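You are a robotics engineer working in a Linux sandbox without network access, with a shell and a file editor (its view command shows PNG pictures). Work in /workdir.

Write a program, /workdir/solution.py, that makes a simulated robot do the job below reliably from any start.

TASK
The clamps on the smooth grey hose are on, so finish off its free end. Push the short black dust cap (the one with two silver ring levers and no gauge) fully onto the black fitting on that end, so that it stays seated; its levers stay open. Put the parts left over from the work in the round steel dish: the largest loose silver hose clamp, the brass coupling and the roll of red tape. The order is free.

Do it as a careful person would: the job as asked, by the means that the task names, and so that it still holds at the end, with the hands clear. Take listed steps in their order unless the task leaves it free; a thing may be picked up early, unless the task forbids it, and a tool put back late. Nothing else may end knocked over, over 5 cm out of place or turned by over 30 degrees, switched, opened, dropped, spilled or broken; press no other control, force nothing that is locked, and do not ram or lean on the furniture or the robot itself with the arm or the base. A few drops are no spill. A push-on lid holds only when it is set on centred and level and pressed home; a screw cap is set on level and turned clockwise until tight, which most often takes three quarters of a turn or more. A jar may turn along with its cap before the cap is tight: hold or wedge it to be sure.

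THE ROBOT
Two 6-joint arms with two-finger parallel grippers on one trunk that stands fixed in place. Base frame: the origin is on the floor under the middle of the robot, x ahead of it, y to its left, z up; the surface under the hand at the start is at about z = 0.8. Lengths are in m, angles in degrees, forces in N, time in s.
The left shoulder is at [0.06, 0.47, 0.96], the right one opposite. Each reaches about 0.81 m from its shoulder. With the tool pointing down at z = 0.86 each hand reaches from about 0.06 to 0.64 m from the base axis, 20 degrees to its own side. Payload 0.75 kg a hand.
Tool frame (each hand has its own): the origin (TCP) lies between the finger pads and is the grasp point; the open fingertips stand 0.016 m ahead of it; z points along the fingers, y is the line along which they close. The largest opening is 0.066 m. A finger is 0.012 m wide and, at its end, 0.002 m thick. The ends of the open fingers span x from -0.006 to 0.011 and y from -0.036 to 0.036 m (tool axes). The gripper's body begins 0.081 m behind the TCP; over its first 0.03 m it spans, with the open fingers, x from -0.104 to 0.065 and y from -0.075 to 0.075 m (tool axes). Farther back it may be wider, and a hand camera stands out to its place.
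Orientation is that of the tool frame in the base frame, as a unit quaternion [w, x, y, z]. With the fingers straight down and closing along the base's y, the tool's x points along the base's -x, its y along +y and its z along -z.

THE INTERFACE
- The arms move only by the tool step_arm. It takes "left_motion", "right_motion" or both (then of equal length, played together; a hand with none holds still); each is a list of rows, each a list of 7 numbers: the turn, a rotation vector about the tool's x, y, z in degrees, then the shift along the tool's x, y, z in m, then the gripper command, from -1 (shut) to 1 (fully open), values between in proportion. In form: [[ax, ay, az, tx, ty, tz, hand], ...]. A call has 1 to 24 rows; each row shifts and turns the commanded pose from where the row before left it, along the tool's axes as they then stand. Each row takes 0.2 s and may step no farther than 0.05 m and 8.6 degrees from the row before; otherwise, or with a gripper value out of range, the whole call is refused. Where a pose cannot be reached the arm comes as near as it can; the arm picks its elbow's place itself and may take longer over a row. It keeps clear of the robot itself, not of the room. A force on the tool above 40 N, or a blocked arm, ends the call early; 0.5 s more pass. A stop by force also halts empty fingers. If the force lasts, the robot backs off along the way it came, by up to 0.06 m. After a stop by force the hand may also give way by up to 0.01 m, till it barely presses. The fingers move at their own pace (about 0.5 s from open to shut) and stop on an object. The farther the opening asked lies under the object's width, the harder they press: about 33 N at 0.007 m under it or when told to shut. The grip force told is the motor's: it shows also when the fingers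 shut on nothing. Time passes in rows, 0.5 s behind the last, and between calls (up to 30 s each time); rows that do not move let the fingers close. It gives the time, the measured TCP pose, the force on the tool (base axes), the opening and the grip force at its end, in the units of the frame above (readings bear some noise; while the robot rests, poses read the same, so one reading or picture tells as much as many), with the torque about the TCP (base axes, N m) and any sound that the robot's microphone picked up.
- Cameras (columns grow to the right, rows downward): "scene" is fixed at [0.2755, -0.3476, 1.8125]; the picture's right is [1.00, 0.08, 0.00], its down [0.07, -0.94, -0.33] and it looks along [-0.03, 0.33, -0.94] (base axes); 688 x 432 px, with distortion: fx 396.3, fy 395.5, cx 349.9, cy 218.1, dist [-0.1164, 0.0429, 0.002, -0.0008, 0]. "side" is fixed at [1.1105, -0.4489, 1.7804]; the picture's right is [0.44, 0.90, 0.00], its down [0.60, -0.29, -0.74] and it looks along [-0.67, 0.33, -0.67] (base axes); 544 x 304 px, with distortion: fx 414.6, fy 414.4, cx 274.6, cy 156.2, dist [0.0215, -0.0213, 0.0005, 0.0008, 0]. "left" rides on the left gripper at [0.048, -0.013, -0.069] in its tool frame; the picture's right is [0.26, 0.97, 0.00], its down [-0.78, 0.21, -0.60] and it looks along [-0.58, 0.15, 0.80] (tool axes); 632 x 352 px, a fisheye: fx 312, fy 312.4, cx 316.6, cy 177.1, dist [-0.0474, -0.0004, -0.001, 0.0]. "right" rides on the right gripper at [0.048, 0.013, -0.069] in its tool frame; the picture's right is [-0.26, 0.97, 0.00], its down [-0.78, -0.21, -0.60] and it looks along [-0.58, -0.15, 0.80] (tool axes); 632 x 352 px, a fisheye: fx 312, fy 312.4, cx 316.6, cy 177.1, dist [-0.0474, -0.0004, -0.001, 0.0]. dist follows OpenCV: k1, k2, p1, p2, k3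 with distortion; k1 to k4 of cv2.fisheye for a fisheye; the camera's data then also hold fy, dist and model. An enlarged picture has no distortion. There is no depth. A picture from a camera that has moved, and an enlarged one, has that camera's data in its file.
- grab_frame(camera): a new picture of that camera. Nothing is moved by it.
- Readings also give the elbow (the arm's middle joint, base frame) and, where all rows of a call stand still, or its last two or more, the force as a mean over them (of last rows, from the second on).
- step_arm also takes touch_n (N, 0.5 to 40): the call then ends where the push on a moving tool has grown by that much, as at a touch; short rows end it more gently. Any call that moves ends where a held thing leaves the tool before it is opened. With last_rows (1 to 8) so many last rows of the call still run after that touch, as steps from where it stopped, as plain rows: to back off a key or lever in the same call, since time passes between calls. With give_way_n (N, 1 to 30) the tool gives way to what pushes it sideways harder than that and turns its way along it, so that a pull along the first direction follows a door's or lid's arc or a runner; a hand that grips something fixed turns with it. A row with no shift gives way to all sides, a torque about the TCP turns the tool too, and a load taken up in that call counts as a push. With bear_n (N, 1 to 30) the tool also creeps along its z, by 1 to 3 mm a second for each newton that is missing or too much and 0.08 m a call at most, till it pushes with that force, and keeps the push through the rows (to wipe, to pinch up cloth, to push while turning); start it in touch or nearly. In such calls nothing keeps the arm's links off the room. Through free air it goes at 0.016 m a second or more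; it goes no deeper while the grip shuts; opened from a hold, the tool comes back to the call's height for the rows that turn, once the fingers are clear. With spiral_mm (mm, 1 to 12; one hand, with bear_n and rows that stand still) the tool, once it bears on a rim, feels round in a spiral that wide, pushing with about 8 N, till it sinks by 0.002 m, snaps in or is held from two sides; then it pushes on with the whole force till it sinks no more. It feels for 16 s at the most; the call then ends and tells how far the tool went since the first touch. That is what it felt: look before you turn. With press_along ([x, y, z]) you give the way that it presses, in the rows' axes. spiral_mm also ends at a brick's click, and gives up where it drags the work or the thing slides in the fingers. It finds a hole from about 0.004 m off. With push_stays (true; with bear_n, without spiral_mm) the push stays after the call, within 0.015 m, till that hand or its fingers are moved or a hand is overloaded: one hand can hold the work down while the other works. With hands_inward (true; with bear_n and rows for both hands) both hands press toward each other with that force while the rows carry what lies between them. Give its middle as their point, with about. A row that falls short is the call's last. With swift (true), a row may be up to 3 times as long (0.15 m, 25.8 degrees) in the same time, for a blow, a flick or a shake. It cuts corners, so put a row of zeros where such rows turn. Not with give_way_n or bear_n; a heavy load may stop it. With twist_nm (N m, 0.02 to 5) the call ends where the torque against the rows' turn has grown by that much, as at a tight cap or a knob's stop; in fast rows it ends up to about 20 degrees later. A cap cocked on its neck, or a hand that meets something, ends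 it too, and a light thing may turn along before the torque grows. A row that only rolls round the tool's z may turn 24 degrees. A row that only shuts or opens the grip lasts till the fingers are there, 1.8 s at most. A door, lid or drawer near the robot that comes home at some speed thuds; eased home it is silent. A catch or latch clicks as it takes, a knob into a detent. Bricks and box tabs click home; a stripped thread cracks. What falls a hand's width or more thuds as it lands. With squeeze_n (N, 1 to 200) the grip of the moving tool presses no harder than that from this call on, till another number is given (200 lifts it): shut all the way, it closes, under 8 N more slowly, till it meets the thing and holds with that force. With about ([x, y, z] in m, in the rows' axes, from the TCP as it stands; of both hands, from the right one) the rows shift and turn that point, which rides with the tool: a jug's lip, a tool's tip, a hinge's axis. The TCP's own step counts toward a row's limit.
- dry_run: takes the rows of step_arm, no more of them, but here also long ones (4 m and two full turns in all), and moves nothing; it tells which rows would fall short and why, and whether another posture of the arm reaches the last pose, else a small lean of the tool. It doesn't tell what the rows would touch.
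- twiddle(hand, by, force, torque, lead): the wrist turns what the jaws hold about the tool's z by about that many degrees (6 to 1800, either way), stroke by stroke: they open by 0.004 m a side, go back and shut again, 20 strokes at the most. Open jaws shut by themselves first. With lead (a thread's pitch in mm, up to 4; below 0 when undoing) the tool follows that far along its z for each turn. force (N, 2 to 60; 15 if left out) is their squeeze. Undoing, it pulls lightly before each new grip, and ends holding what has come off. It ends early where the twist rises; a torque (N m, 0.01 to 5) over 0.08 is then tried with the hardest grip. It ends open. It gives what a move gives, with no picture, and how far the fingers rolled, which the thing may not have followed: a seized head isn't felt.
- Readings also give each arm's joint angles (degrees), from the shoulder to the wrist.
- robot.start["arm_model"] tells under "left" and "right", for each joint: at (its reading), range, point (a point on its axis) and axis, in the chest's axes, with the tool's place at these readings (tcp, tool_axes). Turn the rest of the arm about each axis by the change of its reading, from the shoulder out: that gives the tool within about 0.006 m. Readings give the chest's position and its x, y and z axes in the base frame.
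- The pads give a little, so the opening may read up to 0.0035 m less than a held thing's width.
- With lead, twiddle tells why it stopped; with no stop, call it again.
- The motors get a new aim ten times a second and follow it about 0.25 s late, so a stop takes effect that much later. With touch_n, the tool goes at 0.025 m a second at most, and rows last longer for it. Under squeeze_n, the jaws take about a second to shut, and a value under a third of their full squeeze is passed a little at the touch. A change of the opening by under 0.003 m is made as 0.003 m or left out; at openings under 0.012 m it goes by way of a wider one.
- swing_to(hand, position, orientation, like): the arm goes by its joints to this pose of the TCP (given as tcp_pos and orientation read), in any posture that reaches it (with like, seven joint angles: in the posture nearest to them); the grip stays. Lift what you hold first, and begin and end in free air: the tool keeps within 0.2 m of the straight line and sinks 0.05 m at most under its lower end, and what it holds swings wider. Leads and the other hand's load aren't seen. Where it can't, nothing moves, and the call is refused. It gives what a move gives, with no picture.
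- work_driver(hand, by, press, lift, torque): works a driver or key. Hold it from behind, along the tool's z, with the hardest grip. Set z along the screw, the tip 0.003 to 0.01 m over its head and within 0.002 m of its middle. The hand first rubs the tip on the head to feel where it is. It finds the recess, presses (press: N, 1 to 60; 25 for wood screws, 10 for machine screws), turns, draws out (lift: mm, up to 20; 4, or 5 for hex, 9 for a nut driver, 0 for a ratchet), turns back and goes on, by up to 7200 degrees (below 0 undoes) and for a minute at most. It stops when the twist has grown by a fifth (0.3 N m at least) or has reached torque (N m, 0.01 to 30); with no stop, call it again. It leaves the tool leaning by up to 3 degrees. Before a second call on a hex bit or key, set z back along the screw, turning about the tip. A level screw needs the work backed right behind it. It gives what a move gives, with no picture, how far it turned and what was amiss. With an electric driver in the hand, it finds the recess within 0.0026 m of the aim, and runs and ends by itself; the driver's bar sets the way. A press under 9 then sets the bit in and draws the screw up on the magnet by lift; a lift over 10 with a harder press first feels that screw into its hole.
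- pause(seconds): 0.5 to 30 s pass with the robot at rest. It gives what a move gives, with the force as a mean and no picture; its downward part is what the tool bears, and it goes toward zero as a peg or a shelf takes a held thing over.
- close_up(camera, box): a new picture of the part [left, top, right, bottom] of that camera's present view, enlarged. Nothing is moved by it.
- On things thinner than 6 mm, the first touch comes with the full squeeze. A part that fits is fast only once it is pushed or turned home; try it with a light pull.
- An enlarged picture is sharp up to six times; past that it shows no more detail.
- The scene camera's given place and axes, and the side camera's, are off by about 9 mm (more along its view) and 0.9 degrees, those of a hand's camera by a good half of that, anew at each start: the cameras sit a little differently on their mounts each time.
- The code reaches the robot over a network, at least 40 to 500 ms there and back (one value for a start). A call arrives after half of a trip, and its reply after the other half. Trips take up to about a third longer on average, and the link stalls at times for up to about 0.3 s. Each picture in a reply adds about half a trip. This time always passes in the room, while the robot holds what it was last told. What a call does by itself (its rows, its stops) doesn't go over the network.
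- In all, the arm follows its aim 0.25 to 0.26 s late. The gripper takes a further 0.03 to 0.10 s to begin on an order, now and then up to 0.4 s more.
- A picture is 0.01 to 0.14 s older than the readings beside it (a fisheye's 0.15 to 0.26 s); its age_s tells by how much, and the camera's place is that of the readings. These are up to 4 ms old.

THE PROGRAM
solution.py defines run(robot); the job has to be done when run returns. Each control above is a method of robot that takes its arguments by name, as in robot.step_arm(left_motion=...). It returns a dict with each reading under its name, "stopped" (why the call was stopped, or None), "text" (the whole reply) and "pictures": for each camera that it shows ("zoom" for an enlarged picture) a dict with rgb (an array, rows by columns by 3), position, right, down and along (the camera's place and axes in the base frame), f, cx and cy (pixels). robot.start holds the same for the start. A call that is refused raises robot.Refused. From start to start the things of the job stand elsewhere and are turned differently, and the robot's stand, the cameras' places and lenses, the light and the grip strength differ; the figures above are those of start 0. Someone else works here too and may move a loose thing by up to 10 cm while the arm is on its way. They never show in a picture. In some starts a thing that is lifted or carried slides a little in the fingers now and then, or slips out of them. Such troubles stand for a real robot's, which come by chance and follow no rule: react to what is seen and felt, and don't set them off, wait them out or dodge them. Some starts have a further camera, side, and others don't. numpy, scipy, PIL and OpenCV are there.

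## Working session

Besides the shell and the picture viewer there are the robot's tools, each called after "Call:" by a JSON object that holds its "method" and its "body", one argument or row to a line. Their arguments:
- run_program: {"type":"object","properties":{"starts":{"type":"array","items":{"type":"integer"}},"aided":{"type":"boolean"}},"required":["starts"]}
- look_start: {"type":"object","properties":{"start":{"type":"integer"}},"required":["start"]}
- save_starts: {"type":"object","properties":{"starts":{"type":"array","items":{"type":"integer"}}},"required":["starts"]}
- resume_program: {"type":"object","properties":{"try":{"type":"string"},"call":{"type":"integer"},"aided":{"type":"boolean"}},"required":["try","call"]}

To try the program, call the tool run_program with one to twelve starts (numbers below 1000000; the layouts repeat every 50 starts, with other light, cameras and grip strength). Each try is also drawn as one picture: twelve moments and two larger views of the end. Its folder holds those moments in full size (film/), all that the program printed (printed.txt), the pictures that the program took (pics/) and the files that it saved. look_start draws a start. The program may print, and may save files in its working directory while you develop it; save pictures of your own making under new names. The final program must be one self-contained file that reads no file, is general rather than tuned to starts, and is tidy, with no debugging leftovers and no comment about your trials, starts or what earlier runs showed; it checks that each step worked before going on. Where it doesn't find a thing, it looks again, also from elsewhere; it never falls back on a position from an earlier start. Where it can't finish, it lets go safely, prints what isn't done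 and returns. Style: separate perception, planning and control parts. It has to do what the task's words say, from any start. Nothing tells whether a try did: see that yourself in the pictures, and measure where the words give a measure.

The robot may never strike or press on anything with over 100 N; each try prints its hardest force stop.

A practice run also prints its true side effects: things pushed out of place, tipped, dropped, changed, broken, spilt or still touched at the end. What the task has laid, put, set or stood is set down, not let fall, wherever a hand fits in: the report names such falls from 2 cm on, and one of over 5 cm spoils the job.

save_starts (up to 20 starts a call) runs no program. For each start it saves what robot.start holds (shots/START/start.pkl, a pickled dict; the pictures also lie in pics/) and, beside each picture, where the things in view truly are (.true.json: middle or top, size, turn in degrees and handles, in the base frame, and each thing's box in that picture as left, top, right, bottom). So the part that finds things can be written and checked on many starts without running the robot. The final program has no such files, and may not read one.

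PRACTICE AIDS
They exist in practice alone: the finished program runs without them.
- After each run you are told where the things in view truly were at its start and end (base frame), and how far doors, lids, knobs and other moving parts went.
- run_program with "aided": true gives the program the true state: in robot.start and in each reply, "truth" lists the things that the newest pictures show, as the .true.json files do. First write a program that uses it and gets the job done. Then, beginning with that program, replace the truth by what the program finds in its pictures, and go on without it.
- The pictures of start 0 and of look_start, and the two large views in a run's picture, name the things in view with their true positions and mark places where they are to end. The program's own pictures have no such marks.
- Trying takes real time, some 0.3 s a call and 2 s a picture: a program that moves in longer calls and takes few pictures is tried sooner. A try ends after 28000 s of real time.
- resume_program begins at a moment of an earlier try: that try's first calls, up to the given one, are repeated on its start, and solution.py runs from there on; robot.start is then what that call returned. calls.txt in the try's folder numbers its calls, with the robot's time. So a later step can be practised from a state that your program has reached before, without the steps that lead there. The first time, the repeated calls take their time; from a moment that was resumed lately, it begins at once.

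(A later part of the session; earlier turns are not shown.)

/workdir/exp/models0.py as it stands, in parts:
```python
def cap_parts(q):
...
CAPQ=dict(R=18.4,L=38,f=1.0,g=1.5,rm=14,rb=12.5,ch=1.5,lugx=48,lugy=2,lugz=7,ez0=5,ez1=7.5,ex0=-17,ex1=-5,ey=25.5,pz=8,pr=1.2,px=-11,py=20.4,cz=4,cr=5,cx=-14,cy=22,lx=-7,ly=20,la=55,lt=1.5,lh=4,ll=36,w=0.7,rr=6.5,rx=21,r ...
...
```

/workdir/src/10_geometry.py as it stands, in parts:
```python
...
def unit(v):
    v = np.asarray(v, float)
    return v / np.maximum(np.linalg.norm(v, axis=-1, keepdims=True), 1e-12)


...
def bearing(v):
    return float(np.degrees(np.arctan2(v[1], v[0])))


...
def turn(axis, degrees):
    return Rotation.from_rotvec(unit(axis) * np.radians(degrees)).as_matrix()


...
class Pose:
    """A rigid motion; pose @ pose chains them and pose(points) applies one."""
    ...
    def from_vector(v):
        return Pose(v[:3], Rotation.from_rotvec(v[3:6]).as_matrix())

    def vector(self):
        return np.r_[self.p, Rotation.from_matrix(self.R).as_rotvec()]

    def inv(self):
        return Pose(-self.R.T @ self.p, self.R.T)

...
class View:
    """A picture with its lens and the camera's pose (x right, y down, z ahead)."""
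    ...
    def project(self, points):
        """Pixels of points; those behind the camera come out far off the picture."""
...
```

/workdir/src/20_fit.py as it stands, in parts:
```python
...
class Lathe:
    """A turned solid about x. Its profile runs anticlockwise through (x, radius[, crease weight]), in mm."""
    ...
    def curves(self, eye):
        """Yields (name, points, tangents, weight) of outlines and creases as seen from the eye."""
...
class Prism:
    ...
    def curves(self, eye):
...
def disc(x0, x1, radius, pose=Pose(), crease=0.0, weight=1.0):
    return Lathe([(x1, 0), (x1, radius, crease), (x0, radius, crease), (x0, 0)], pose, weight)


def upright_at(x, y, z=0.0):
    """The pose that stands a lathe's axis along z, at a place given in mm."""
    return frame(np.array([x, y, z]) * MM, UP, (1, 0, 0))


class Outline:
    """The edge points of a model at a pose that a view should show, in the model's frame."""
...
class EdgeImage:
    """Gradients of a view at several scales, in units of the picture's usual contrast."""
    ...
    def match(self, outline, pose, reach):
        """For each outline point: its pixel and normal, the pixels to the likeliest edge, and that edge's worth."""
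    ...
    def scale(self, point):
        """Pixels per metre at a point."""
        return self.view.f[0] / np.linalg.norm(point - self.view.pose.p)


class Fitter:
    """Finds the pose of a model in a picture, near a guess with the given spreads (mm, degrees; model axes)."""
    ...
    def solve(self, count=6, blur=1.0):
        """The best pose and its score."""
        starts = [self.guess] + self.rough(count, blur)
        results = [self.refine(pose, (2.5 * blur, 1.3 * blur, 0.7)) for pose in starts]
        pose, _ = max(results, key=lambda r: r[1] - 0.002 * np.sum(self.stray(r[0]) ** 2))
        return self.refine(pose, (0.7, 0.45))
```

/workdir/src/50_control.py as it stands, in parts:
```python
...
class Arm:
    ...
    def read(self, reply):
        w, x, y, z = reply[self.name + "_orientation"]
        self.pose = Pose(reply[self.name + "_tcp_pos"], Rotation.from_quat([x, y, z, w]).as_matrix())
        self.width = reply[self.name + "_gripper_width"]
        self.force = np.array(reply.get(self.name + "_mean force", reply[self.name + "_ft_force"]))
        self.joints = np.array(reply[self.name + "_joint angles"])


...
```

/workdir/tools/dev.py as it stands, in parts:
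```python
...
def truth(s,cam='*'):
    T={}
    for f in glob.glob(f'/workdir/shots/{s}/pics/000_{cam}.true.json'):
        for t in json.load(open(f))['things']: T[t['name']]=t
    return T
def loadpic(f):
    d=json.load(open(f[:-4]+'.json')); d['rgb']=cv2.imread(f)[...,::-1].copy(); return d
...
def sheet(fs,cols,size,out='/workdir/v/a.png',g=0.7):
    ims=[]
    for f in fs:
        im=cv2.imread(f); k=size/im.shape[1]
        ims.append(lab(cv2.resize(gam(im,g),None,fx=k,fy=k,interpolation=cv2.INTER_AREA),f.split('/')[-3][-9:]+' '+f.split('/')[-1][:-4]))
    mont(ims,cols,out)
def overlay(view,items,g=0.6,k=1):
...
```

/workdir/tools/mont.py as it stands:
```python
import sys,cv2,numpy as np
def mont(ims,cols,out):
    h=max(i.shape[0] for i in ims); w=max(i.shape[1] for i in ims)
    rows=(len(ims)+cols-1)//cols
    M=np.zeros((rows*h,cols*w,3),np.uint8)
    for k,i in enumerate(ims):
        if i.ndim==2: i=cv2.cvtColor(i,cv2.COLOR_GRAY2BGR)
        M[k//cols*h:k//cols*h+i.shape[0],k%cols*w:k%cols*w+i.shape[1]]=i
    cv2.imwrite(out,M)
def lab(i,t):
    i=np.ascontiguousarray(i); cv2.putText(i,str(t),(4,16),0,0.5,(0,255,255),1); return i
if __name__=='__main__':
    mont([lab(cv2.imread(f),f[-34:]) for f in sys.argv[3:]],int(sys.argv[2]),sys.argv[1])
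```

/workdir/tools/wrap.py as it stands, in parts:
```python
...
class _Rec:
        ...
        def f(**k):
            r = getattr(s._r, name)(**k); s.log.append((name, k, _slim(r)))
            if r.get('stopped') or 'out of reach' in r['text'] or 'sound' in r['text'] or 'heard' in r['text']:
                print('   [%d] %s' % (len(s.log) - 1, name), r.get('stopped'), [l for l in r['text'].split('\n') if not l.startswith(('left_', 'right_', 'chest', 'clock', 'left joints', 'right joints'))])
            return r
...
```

View /workdir/start0/pics/000_scene.png

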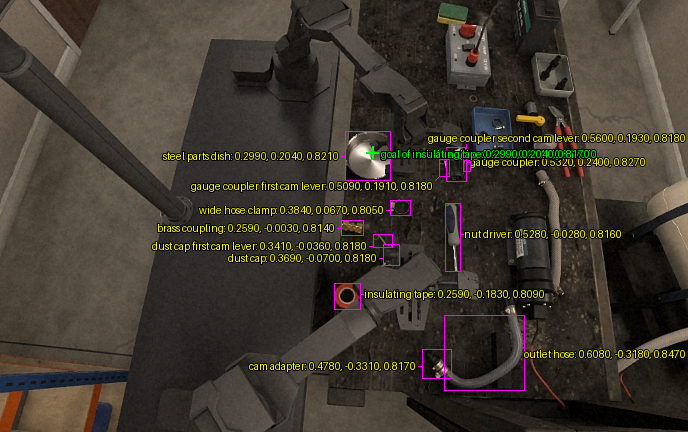

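```bash
cd /workdir; ls /tmp/p.pkl; cat exp/e2.py; cat exp/e3.py; ls runs/005_start3/pics | grep png | tr '\n' ' '; cat > /tmp/a.py <<'E'
exec(open('/workdir/tools/dev.py').read())
sheet(['/workdir/runs/005_start3/pics/%s_zoom.png'%n for n in '061 070 077 083 092 101 114 121 130 139 144 153'.split()],4,400)
E
python3 /tmp/a.py
```

```text
/tmp/p.pkl
def run(robot):
    rig=Rig(robot); L,R=rig.left,rig.right
    T={t['name']:t for t in robot.start['truth']}
    cap=np.array(T['dust cap']['centre']); ad=cap+[0.109,-0.261,-0.001]
    sc=View(robot.start['pictures']['scene'])
    def show(t):
        rig.rest(); r=robot.grab_frame(camera='right'); T={t['name']:t for t in r['truth']}; a=T.get('cam adapter',{})
        print(t,R.pose.p,(R.pose.p-R.aim.p)*1000,R.force,rig.reply['right_torque'],R.width,a.get('centre'),a.get('yaw'),a.get('tilt'))
        rig.close_up('scene',sc.project(ad+[0.07,0.08,0.04]),100)
    # small steps
    G=hand_pose([0.42,-0.12,0.95],120,45); rig.move(L,hand_pose([0.40,0.1,1.0],120,45)); rig.move(R,hand_pose([0.35,-0.33,1.0],150)); rig.move(L,G)
    def e(t): print(t,(L.pose.p-G.p)*1000,'aim',(L.aim.p-G.p)*1000,L.force)
    e('arrive')
    for i in range(4): rig.play({L:[L.aim]}); e('zero')
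    for i in range(2): rig.play({L:[L.aim]*5}); e('zero5')
    for d in [[0,0,1],[1,1,0]]:
      for s in [1,1,1,1,1,-1,-1,-1,-1,-1,-1,-1]:
        rig.move(L,L.aim.shifted(unit(d)*s*0.0015)); e('step')
    rig.move(L,hand_pose([0.35,0.2,1.05],150))
    a=heading(138); P=hand_pose(ad-0.008*a+[0,0,0.006],150,0,15)
    print(P.R[:,2])
    if P.R[1,2]>0: P=hand_pose(ad-0.008*a+[0,0,0.006],150,0,-15)
    rig.set_grip(R,0.055)
    rig.move(R,P@Pose([0,0,-0.07])); rig.move(R,P@Pose([0,0,-0.03]),pace=0.015); show('above')
    rig.move(R,P,pace=0.008); show('down')
    rig.set_grip(R,0); show('shut')
    rig.move(R,P.shifted([0,0,0.04]),pace=0.01); show('lift')
    for d,yaw in [([-0.01,0.05,0.05],145),([-0.015,0.1,0.06],140),([-0.02,0.14,0.06],138),([-0.03,0.17,0.06],138)]:
        rig.move(R,hand_pose(P.p+d,yaw),pace=0.012); show('carry')
    rig.move(R,hand_pose(P.p+[-0.015,0.1,0.05],140),hand_pose(P.p+[-0.015,0.1,0.003],140),pace=0.012); show('lower')
    rig.set_grip(R,0.045); show('open'); rig.move(R,R.aim.shifted([0,0,0.08]),pace=0.015); show('up')
def run(robot):
    rig=Rig(robot); L,R=rig.left,rig.right
    T={t['name']:t for t in robot.start['truth']}
    cap=np.array(T['dust cap']['centre']); ad=cap+[0.109,-0.261,-0.001]
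    def show(t):
        r=robot.grab_frame(camera='right'); T={t['name']:t for t in r['truth']}; a=T.get('cam adapter',{}); s=T.get('rear clamp screw',{}); h=T.get('outlet hose',{})
        print(t,'tcp',R.pose.p,'err',(R.pose.p-R.aim.p)*1000,'F',R.force,rig.reply['right_torque'],R.width,a.get('centre'),a.get('yaw'),a.get('tilt'),s.get('axis'),h.get('corners',[0])[0])
    rig.move(R,hand_pose([0.40,-0.30,1.0],150))
    a=heading(138); P=hand_pose(ad-0.014*a+[0,0,-0.002],150,0,15)
    if P.R[1,2]>0: sg=-1
    else: sg=1
    P=hand_pose(P.p+[0,-0.003,0],150,0,15*sg); print('sg',sg)
    rig.set_grip(R,0.055)
    rig.move(R,P@Pose([0,0,-0.07])); rig.move(R,P@Pose([0,0,-0.03]),pace=0.015)
    rig.move(R,P,pace=0.008); show('down')
    rig.set_grip(R,0); show('shut')
    rig.move(R,P.shifted([0,0,0.05]),pace=0.01); show('lift')
    for d,yaw,pitch,roll in [([-0.01,0.06,0.045],135,0,15),([-0.03,0.12,0.04],125,0,15),([-0.03,0.12,0.04],110,0,15),([-0.05,0.16,0.04],120,0,15),([-0.05,0.16,0.04],120,0,30),([-0.05,0.16,0.04],120,-20,30),([-0.05,0.16,0.04],120,-20,15),([-0.05,0.16,0.09],120,-20,15),([-0.07,0.18,0.09],120,-20,15),([-0.0,0.18,0.09],95,-20,15),([-0.02,0.08,0.06],130,0,15),([0,0.01,0.05],145,0,15),([0,0.005,0.0],145,0,15)]:
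        rig.move(R,hand_pose(P.p+d,yaw,pitch,roll*sg),pace=0.012); show(str((d,yaw,pitch,roll)))
    rig.set_grip(R,0.05); rig.move(R,R.aim@Pose([0,0,-0.08]),pace=0.015); show('up')
000_left.png 000_right.png 000_scene.png 000_side.png 011_zoom.png 019_zoom.png 031_right.png 032_left.png 037_right.png 038_left.png 042_right.png 043_left.png 048_right.png 049_left.png 060_right.png 061_zoom.png 069_right.png 070_zoom.png 076_right.png 077_zoom.png 082_right.png 083_zoom.png 091_right.png 092_zoom.png 100_right.png 101_zoom.png 113_right.png 114_zoom.png 120_right.png 121_zoom.png 129_right.png 130_zoom.png 138_right.png 139_zoom.png 143_right.png 144_zoom.png 152_right.png 153_zoom.png 
```

View /workdir/v/a.png

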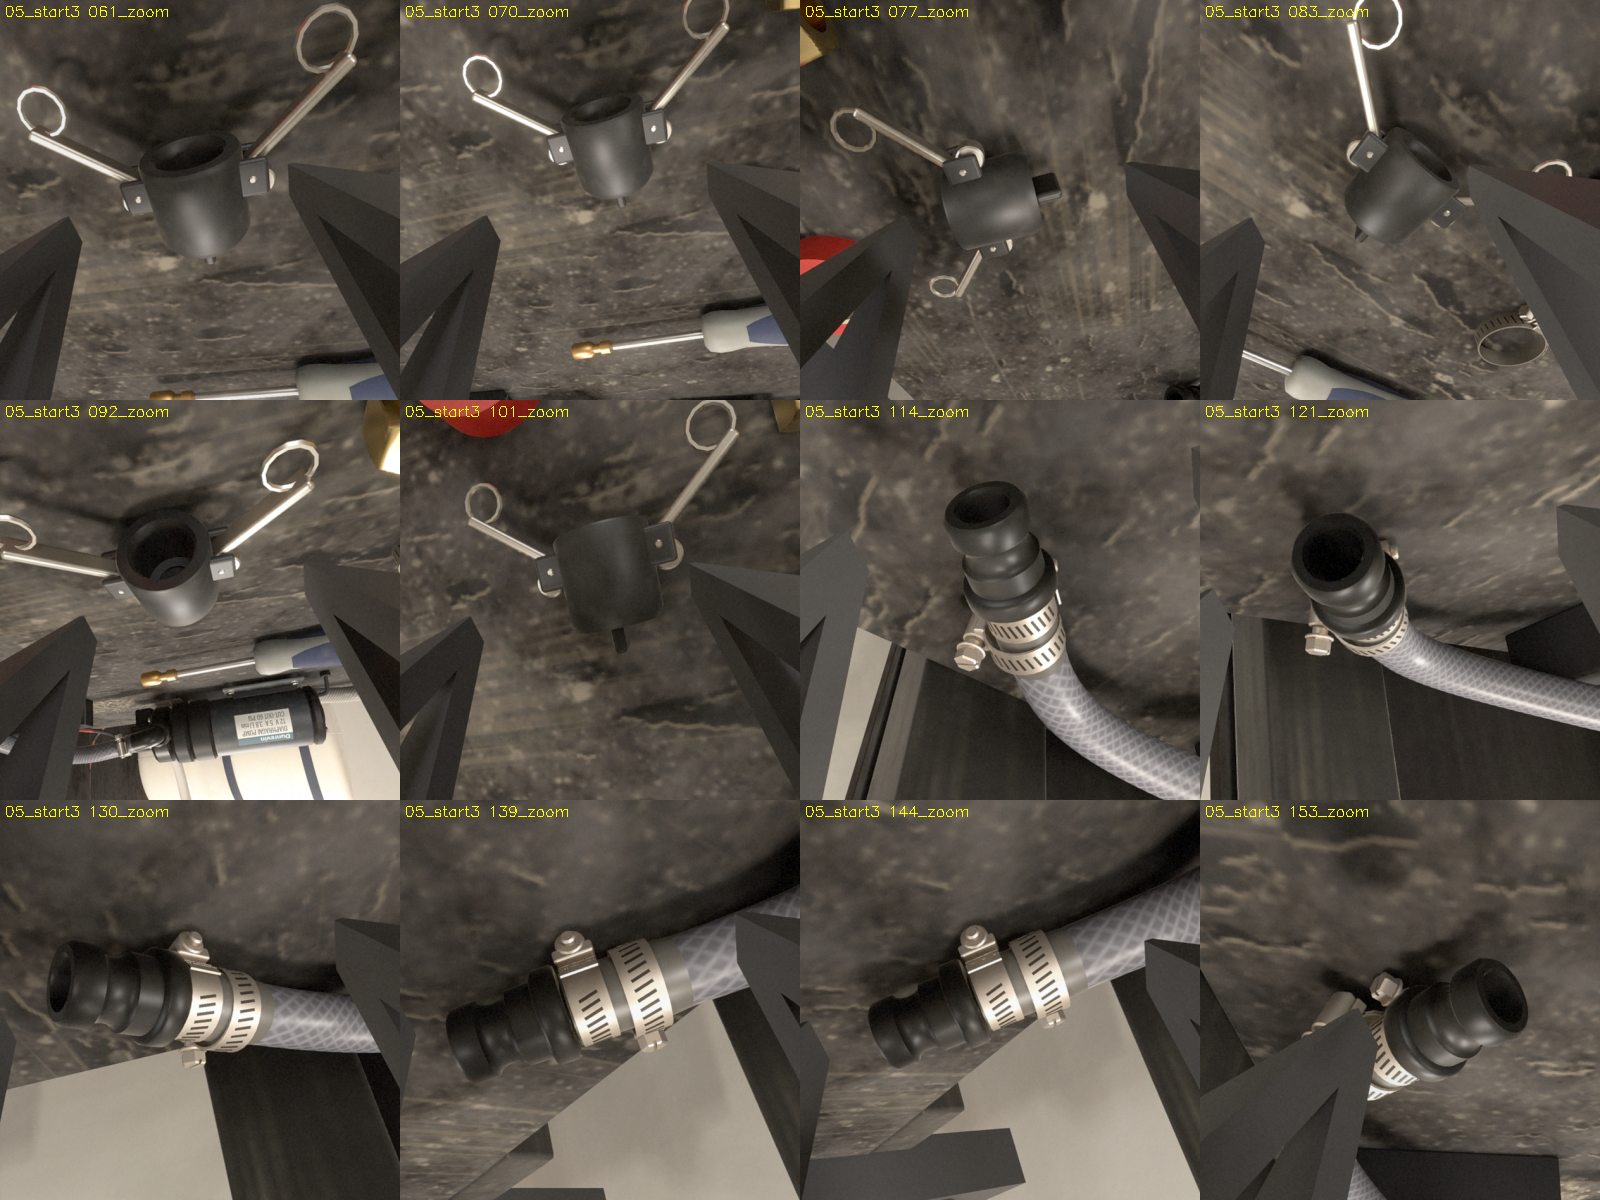

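```bash
cd /workdir; cat > /tmp/a.py <<'E'
exec(open('/workdir/tools/dev.py').read())
for k,t in truth(3).items(): print(json.dumps(t))
print(pickle.load(open('/tmp/p.pkl','rb')))
E
python3 /tmp/a.py; cp /tmp/p.pkl exp/p.pkl
```

```text
{"name": "wide hose clamp", "centre": [0.402, 0.062, 0.805], "size": [0.05, 0.044, 0.011], "yaw": -176.0, "tilt": 0, "foot_top_z": [0.8, 0.811], "box": [242, 52, 288, 102]}
{"name": "steel parts dish", "centre": [0.322, 0.229, 0.821], "size": [0.15, 0.146, 0.042], "yaw": 62.0, "tilt": 0, "foot_top_z": [0.8, 0.842], "box": [376, -20, 532, 146]}
{"name": "cam adapter", "centre": [0.478, -0.331, 0.817], "size": [0.039, 0.036, 0.066], "yaw": -132.0, "tilt": 87, "foot_top_z": [0.795, 0.839], "box": [-2, 65, 26, 109]}
{"name": "brass coupling", "centre": [0.301, 0.01, 0.814], "size": [0.052, 0.031, 0.027], "yaw": -174.0, "tilt": 0, "foot_top_z": [0.8, 0.827], "box": [217, -62, 263, 0]}
{"name": "insulating tape", "centre": [0.258, -0.105, 0.809], "size": [0.062, 0.062, 0.019], "yaw": -96.0, "tilt": 0, "foot_top_z": [0.8, 0.819], "box": [96, -121, 199, -32]}
{"name": "wide clamp screw", "centre": [0.382, 0.048, 0.805], "moves": "turns", "axis": [-0.07, 1.0, 0.0], "pivot": [0.383, 0.045, 0.805], "now": -0.0, "shut_open": [0.0, 720.0], "box": [253, 51, 265, 61]}
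{"name": "dust cap first cam lever", "centre": [0.341, -0.036, 0.818], "handles": [[0.331, -0.024, 0.818]], "moves": "turns", "axis": [0.0, 0.0, 1.0], "pivot": [0.356, -0.049, 0.818], "now": 125.0, "shut_open": [0.0, 125.0], "box": [163, -27, 207, 25]}
{"name": "dust cap", "centre": [0.369, -0.07, 0.818], "size": [0.037, 0.037, 0.048], "yaw": 90.0, "tilt": 90, "foot_top_z": [0.8, 0.837], "box": [113, -11, 180, 55]}
{"name": "dust cap second cam lever", "centre": [0.341, -0.104, 0.818], "handles": [[0.331, -0.116, 0.818]], "moves": "turns", "axis": [0.0, 0.0, -1.0], "pivot": [0.356, -0.09, 0.818], "now": 125.0, "shut_open": [0.0, 125.0], "box": [98, -40, 148, 29]}
{"name": "gauge coupler first cam lever", "centre": [0.509, 0.191, 0.818], "handles": [[0.507, 0.206, 0.818]], "moves": "turns", "axis": [0.0, 0.0, 1.0], "pivot": [0.515, 0.17, 0.818], "now": 0.0, "shut_open": [0.0, 125.0], "box": [326, 189, 373, 204]}
{"name": "nut driver", "centre": [0.528, -0.028, 0.816], "size": [0.224, 0.032, 0.032], "yaw": 94.0, "tilt": 0, "foot_top_z": [0.8, 0.832], "box": [173, 152, 259, 192]}
{"name": "test valve lever", "centre": [0.516, 0.265, 0.845], "handles": [[0.501, 0.264, 0.845]], "moves": "turns", "axis": [0.0, 0.0, -1.0], "pivot": [0.531, 0.266, 0.838], "now": 0.0, "shut_open": [0.0, 90.0], "box": [392, 209, 415, 243]}
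{"name": "gauge coupler", "centre": [0.532, 0.24, 0.827], "size": [0.041, 0.054, 0.16], "yaw": -177.0, "tilt": 90, "foot_top_z": [0.8, 0.853], "box": [314, 189, 418, 252]}
{"name": "gauge coupler second cam lever", "centre": [0.56, 0.193, 0.818], "handles": [[0.56, 0.208, 0.818]], "moves": "turns", "axis": [0.0, 0.0, -1.0], "pivot": [0.556, 0.173, 0.818], "now": 0.0, "shut_open": [0.0, 125.0], "box": [326, 225, 348, 239]}
{"name": "rear clamp screw", "centre": [0.484, -0.359, 0.827], "moves": "turns", "axis": [0.12, 0.21, -0.97], "pivot": [0.484, -0.36, 0.829], "now": 0.0, "shut_open": [0.0, 1980.0], "box": [-4, 87, 3, 98]}
{"name": "hose clamp", "centre": [0.622, 0.31, 0.809], "size": [0.037, 0.029, 0.011], "yaw": -170.0, "tilt": 0, "foot_top_z": [0.804, 0.815], "box": [381, 261, 401, 275]}
{'061': array([ 0.3426, -0.0673,  0.8195,  0.0534, -0.1603,  3.1189]), '070': array([ 0.3404, -0.0641,  0.8187,  0.064 , -0.164 ,  3.1259]), '077': array([ 0.3353, -0.0707,  0.8187,  0.1092, -0.0655,  3.1354]), '083': array([ 0.3406, -0.0622,  0.8233,  0.062 , -0.0895,  3.1158]), '092': array([ 0.3388, -0.0788,  0.8135,  0.0225, -0.0609,  3.125 ]), '101': array([ 0.3447, -0.0631,  0.8225,  0.0937,  0.0219,  3.1309]), '114': array([ 0.454 , -0.3031,  0.8219,  0.1134, -0.0297,  2.404 ]), '121': array([ 0.4442, -0.3127,  0.8166,  0.1509, -0.0595,  2.3621]), '130': array([ 0.4461, -0.3045,  0.8189,  0.1501, -0.0163,  2.4343]), '139': array([ 0.4551, -0.2985,  0.8264,  0.1494, -0.0551,  2.446 ]), '144': array([ 0.448 , -0.3035,  0.8162,  0.1475, -0.1266,  2.4211]), '153': array([ 0.4577, -0.3086,  0.8274,  0.1424, -0.0444,  2.3721])}
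```

```bash
cd /workdir; cat > tools/bundle.py <<'E'
from scipy.spatial import cKDTree
def bundle(maker,q,free,images,poses,reaches,prior=2.0,fixpose=False,others=None,pose_sd=None):
    """maker(q) or maker(q,i) -> parts; joint refinement of dims and poses"""
    q=dict(q); q0=dict(q); poses=list(poses); n=len(free); import inspect
    two=len(inspect.signature(maker).parameters)>1
    mk=lambda q,i: maker(q,i) if two else maker(q)
    P0=list(poses)
    for reach in reaches:
        N=n+6*len(images); blocks=[]; cache={}
        for i,(im,pose) in enumerate(zip(images,poses)):
            view=im.view; key=i if two else 0
            if key not in cache:
                cache[key]=(mk(q,i),[mk({**q,k:q[k]+0.05},i) for k in free])
            parts,pert=cache[key]
            o=Outline(parts,pose,view,others[i] if others else ())
            px,nm,off,worth=im.match(o,pose,reach*MM); sc=im.scale(pose(o.points.mean(0)))
            J=np.zeros((len(px),N))
            for a,ax in enumerate(np.eye(6)):
                J[:,n+6*i+a]=np.sum((view.project((pose@Pose.from_vector(1e-5*ax))(o.points))-px)*nm,1)/1e-5*(1e-3 if a<3 else np.pi/180)
            eye=pose.inv()(view.pose.p)
            for j,pp in enumerate(pert):
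                cur={}
                for k,part in enumerate(pp):
                    for name,pts,tg,w in part.curves(part.pose.inv()(eye)):
                        if len(pts): cur[(k,*name)]=(part.pose(pts),tg@part.pose.R.T,part)
                for c in np.unique(o.curve):
                    if o.names[c] not in cur: continue
                    m=o.curve==c; pts,tg,_=cur[o.names[c]]
                    D=np.linalg.norm(o.points[m][:,None]-pts[None],axis=2); b=D.argmin(1); d=pts[b]-o.points[m]
                    t=unit(tg[b]+o.tangents[m]*np.sign(np.sum(tg[b]*o.tangents[m],1))[:,None]); d=d-t*np.sum(d*t,1)[:,None]
                    d[np.linalg.norm(d,axis=1)>0.3*MM]=0
                    J[m,j]=np.sum((view.project(pose(o.points[m]+d))-px[m])*nm[m],1)/0.05
            blocks.append((J/sc/MM,off/sc/MM,worth*np.minimum(o.weights,1)))
        J,off,w0=(np.concatenate(x) for x in zip(*blocks)); step=np.zeros(N); noise=max(0.3*reach,0.12)
        sd=np.r_[[prior]*n,list(pose_sd or [20,20,20,10,10,10])*len(images)].astype(float)
        if fixpose: sd[n:]=1e-4
        dev=np.r_[[q[k]-q0[k] for k in free],np.concatenate([(a.inv()@b).vector()*np.r_[[1e3]*3,[180/np.pi]*3] for a,b in zip(P0,poses)])]
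        for _ in range(6):
            w=w0/(1+((off-J@step)/noise)**2)**2/(4*noise**2)
            H=(J.T*w)@J+np.diag(sd**-2.0); step=np.linalg.solve(H,(J.T*w)@off-dev/sd**2)
        for j,k in enumerate(free): q[k]+=step[j]
        poses=[p@Pose.from_vector(step[n+6*i:n+6*i+6]*np.r_[[1e-3]*3,[np.pi/180]*3]) for i,p in enumerate(poses)]
        print('reach',reach,'score',(w0*np.exp(-((off-J@step)/0.25)**2)).sum()/len(w0),flush=True)
    sig=np.sqrt(np.diag(np.linalg.inv(H)))[:n]
    print(' '.join('%s=%.2f(%.2f)'%(k,q[k],s) for k,s in zip(free,sig)))
    return q,poses
E
cat > /tmp/a.py <<'E'
exec(open('/workdir/tools/dev.py').read()); exec(open('/workdir/tools/bundle.py').read()); exec(open('/workdir/exp/models0.py').read())
P=pickle.load(open('/workdir/exp/p.pkl','rb')); ns='061 070 077 083 092 101'.split()
ims=[EdgeImage(View(loadpic('/workdir/runs/005_start3/pics/%s_zoom.png'%n))) for n in ns]; ps=[Pose.from_vector(P[n]) for n in ns]
q=dict(CAPQ,la=54,ll=38,rx=22.5,ry=45,rr=7,cy=23)
free=[k for k in q if k not in('R','lx')]
q,ps=bundle(cap_parts,q,free,ims,ps,[2,2,1.5,1.5,1,1,1,0.7,0.7,0.5,0.5,0.4])
pickle.dump((q,[p.vector() for p in ps]),open('/tmp/cap.pkl','wb'))
mont([overlay(im.view,[(cap_parts(q),p)]) for im,p in zip(ims,ps)],3,'/workdir/v/a.png')
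E
time python3 /tmp/a.py
```

```text
reach 2 score 0.22257541833928812
reach 2 score 0.25174952634850783
reach 1.5 score 0.2736069985745011
reach 1.5 score 0.2810841533769259
reach 1 score 0.3050191196726561
reach 1 score 0.3099830520481438
reach 1 score 0.3113314373174384
reach 0.7 score 0.31445667185775195
reach 0.7 score 0.31476643570073737
reach 0.5 score 0.3133320276877463
reach 0.5 score 0.31213968577533097
reach 0.4 score 0.31074860826662715
L=37.71(0.07) f=0.59(0.09) g=3.09(0.15) rm=13.76(0.04) rb=12.62(0.10) ch=1.84(0.31) lugx=48.85(0.11) lugy=1.29(0.09) lugz=8.09(0.24) ez0=5.24(0.12) ez1=7.79(0.08) ex0=-17.78(0.06) ex1=-4.65(0.07) ey=25.65(0.05) pz=8.80(0.11) pr=0.97(0.03) px=-11.25(0.08) py=21.03(0.05) cz=4.42(0.19) cr=4.29(0.08) cx=-14.13(0.07) cy=24.61(0.12) ly=21.66(0.07) la=50.08(0.08) lt=1.57(0.02) lh=4.18(0.04) ll=38.08(0.16) w=0.00(0.02) rr=7.58(0.02) rx=23.47(0.05) ry=45.57(0.07)
real	0m31.355s
user	0m32.306s
sys	0m0.202s
```

View /workdir/v/a.png

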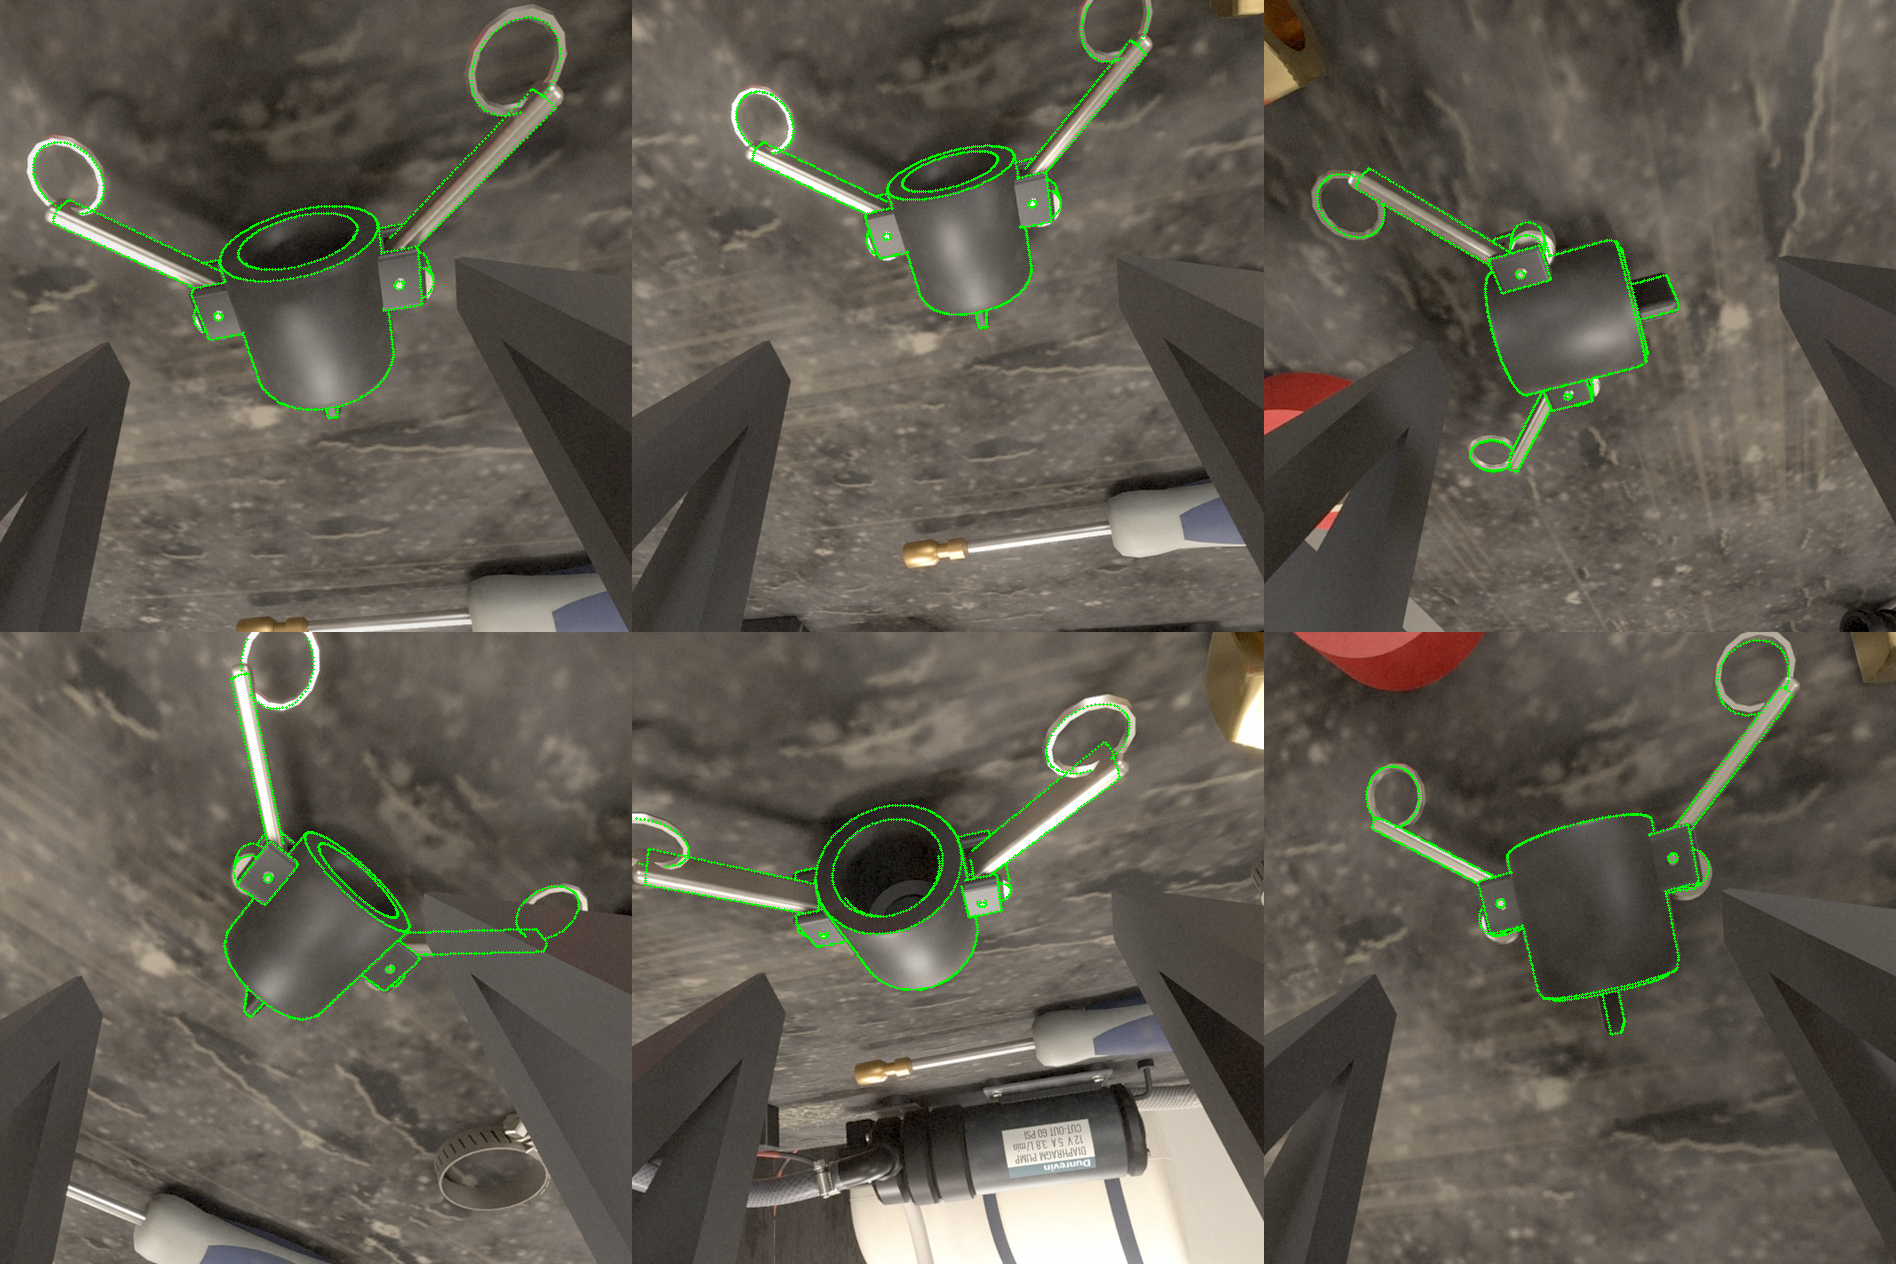

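```bash
cd /workdir; cat >> exp/models0.py <<'E'
def fit_parts(q):
    R=q['R'];C=q['C'];f=q['f']
    g0,g1,gr=q['g0'],q['g1'],q['gr']
    groove=[(g0+(g1-g0)*t,R-(R-gr)*(1-(2*t-1)**2)) for t in (0.2,0.4,0.6,0.8)]
    parts=[Lathe([(0,q['rb'],0.7),(0,q['rt'],0.5),(q['tx'],R),(g0,R,0.7),*groove,(g1,R,0.6),(q['c0'],R,0.4),(q['c0'],C-f),(q['c0']-0.3*f,C-0.3*f),(q['c0']-f,C),(q['c1']+f,C),(q['c1']+0.3*f,C-0.3*f),(q['c1'],C-f),(q['c1'],q['H']),(-66,q['H']),(-66,q['rb'])]),
       Lathe([(q['b0'],q['H']),(q['b0'],q['B'],1.0),(q['b1'],q['B'],1.0),(q['b1'],q['H'])],weight=1.3),
       Lathe([(q['d0'],q['H']),(q['d0'],q['D'],1.0),(q['d1'],q['D'],1.0),(q['d1'],q['H'])],Pose(np.array([0,q['dy'],q['dz']])*MM),weight=1.0)]
    for k in 'st':
        at=Pose(R=turn((1,0,0),q[k+'a']))@upright_at(q[k+'x'],q[k+'y'])
        parts+=[disc(q[k+'0'],q[k+'1'],q[k+'r'],at,weight=0.7,crease=0.5),disc(-q[k+'l'],q[k+'0'],q[k+'h'],at,weight=0.5)]
    return parts
FITQ=dict(R=11.9,C=15,f=1.5,g0=-9,g1=-19,gr=9.5,rb=8,rt=10.5,tx=-3,c0=-27,c1=-34,H=11.5,b0=-35,b1=-44,B=12.3,d0=-49,d1=-58,D=13.5,dy=1.0,dz=0,s0=8,s1=14,sr=4.2,sa=-14,sx=-53.5,sy=18.5,sl=7,sh=3.8,
          t0=7,t1=13,tr=4.2,ta=-150,ty=16.5,tl=7,th=3.8)
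E
sed -i "s/q\['tx'\]/q['tip']/; s/tx=-3/tip=-3,tx=-39.5/" exp/models0.py
cat > /tmp/a.py <<'E'
exec(open('/workdir/tools/dev.py').read()); exec(open('/workdir/tools/bundle.py').read()); exec(open('/workdir/exp/models0.py').read())
P=pickle.load(open('/workdir/exp/p.pkl','rb')); ns='061 070 077 083 092 101'.split()
ims=[EdgeImage(View(loadpic('/workdir/runs/005_start3/pics/%s_zoom.png'%n))) for n in ns]
q,ps=pickle.load(open('/tmp/cap.pkl','rb')); ps=[Pose.from_vector(p) for p in ps]
q.update(w=0.65,rr=8.1,ll=40,cr=5,lh=4)
free=[k for k in q if k not in('R','lx','w')]
q,ps=bundle(cap_parts,q,free,ims,ps,[0.7,0.7,0.7,0.5,0.5,0.4])
pickle.dump((q,[p.vector() for p in ps]),open('exp/cap.pkl','wb'))
ns='114 121 130 139 144 153'.split()
ims=[EdgeImage(View(loadpic('/workdir/runs/005_start3/pics/%s_zoom.png'%n))) for n in ns]; ps=[Pose.from_vector(P[n]) for n in ns]
q=dict(FITQ)
mont([overlay(im.view,[(fit_parts(q),p)],g=0.5) for im,p in zip(ims,ps)],3,'/workdir/v/a.png')
E
time python3 /tmp/a.py
```

```text
reach 0.7 score 0.29757841171415206
reach 0.7 score 0.30403948892609817
reach 0.7 score 0.30668523038312306
reach 0.5 score 0.3054851793215744
reach 0.5 score 0.30429785086684563
reach 0.4 score 0.30271578497876334
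L=37.85(0.07) f=0.43(0.08) g=3.09(0.15) rm=13.83(0.04) rb=12.66(0.11) ch=1.87(0.33) lugx=49.08(0.12) lugy=1.23(0.10) lugz=8.62(0.29) ez0=5.36(0.12) ez1=7.83(0.09) ex0=-17.84(0.07) ex1=-4.57(0.06) ey=25.73(0.05) pz=8.91(0.10) pr=0.99(0.03) px=-11.19(0.07) py=21.11(0.05) cz=4.67(0.15) cr=5.05(0.06) cx=-14.53(0.08) cy=23.89(0.07) ly=21.77(0.06) la=50.09(0.07) lt=1.57(0.02) lh=4.20(0.04) ll=40.13(0.09) rr=8.23(0.02) rx=23.53(0.06) ry=45.82(0.07)
real	0m16.008s
user	0m16.122s
sys	0m0.150s
```

View /workdir/v/a.png

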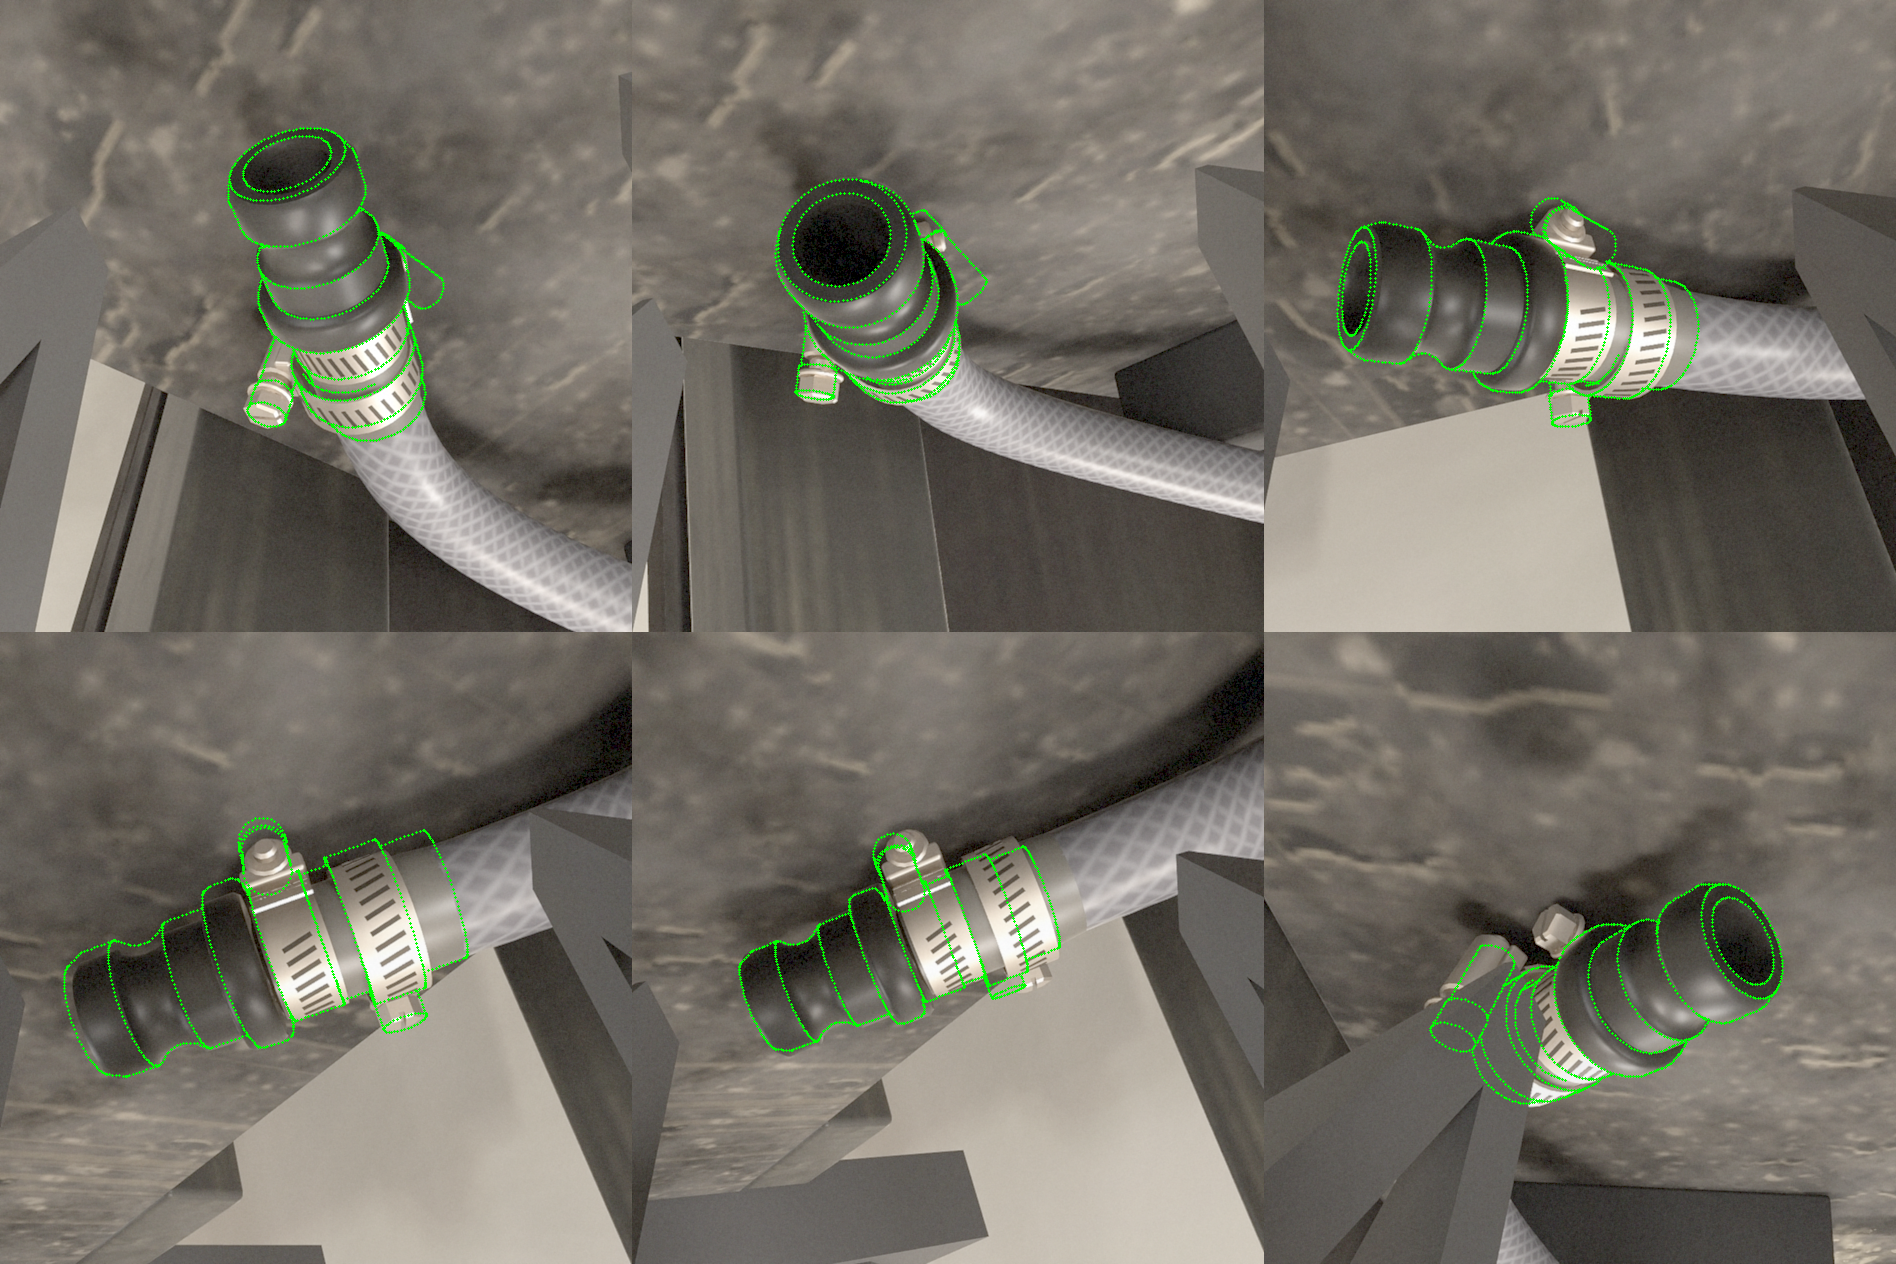

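```bash
cd /workdir; cat > /tmp/a.py <<'E'
exec(open('/workdir/tools/dev.py').read()); exec(open('/workdir/tools/bundle.py').read()); exec(open('/workdir/exp/models0.py').read())
P=pickle.load(open('/workdir/exp/p.pkl','rb'))
ns='114 121 130 139 144 153'.split()
ims=[EdgeImage(View(loadpic('/workdir/runs/005_start3/pics/%s_zoom.png'%n))) for n in ns]; ps=[Pose.from_vector(P[n]) for n in ns]
q=dict(FITQ,ta=-105,ty=16)
ps[4]=Fitter(fit_parts(q),ims[4],ps[3],(3,3,3,3,2,2)).solve(10)[0]
free=[k for k in q if k not in('C',)]
q,ps=bundle(fit_parts,q,free,ims,ps,[2,2,1.5,1.5,1,1,1,0.7,0.7,0.5,0.5,0.4],prior=3)
pickle.dump((q,[p.vector() for p in ps]),open('exp/fit.pkl','wb'))
for p in ps: print(p.p,bearing(p.R[:,0]),p.R[2])
mont([overlay(im.view,[(fit_parts(q),p)],g=0.5) for im,p in zip(ims,ps)],3,'/workdir/v/a.png')
E
time python3 /tmp/a.py
```

```text
reach 2 score 0.3175605426535567
reach 2 score 0.35908673034215843
reach 1.5 score 0.39024922336852985
reach 1.5 score 0.396285564459642
reach 1 score 0.4083512064284992
reach 1 score 0.41019020851195576
reach 1 score 0.41118218594168693
reach 0.7 score 0.41506200185615244
reach 0.7 score 0.41490398270407874
reach 0.5 score 0.4157775370816215
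reach 0.5 score 0.4148733007264765
reach 0.4 score 0.4127888576641962
R=11.69(0.03) f=3.78(0.15) g0=-8.16(0.05) g1=-17.85(0.05) gr=8.70(0.09) rb=7.93(0.04) rt=10.47(0.04) tip=-2.93(0.19) tx=-39.78(0.11) c0=-25.07(0.07) c1=-33.68(0.11) H=10.91(0.05) b0=-34.34(0.08) b1=-45.15(0.09) B=11.59(0.04) d0=-49.18(0.10) d1=-59.96(0.12) D=13.20(0.04) dy=1.61(0.05) dz=-0.48(0.07) s0=8.15(0.27) s1=13.48(0.26) sr=4.37(0.06) sa=-14.39(2.03) sx=-54.61(0.14) sy=18.89(0.17) sl=6.94(0.68) sh=4.12(0.16) t0=7.00(1.03) t1=13.25(0.61) tr=4.58(0.32) ta=-105.11(2.14) ty=16.66(0.21) tl=5.89(0.57) th=4.48(0.12)
[ 0.4535 -0.3013  0.826 ] 136.88601627519992 [ 0.112  -0.0322  0.9932]
[ 0.443  -0.3107  0.8182] 136.0359793288851 [0.123  0.0297 0.992 ]
[ 0.4477 -0.3022  0.8211] 137.35029455240212 [ 0.1363 -0.0111  0.9906]
[ 0.4526 -0.3007  0.8251] 137.89700386768595 [ 0.1484 -0.0129  0.9888]
[ 0.4579 -0.2987  0.8223] 140.48615096824886 [ 0.1544 -0.0037  0.988 ]
[ 0.4554 -0.309   0.8294] 135.5402303146534 [ 0.095  -0.0079  0.9954]
real	0m28.449s
user	0m29.236s
sys	0m0.136s
```

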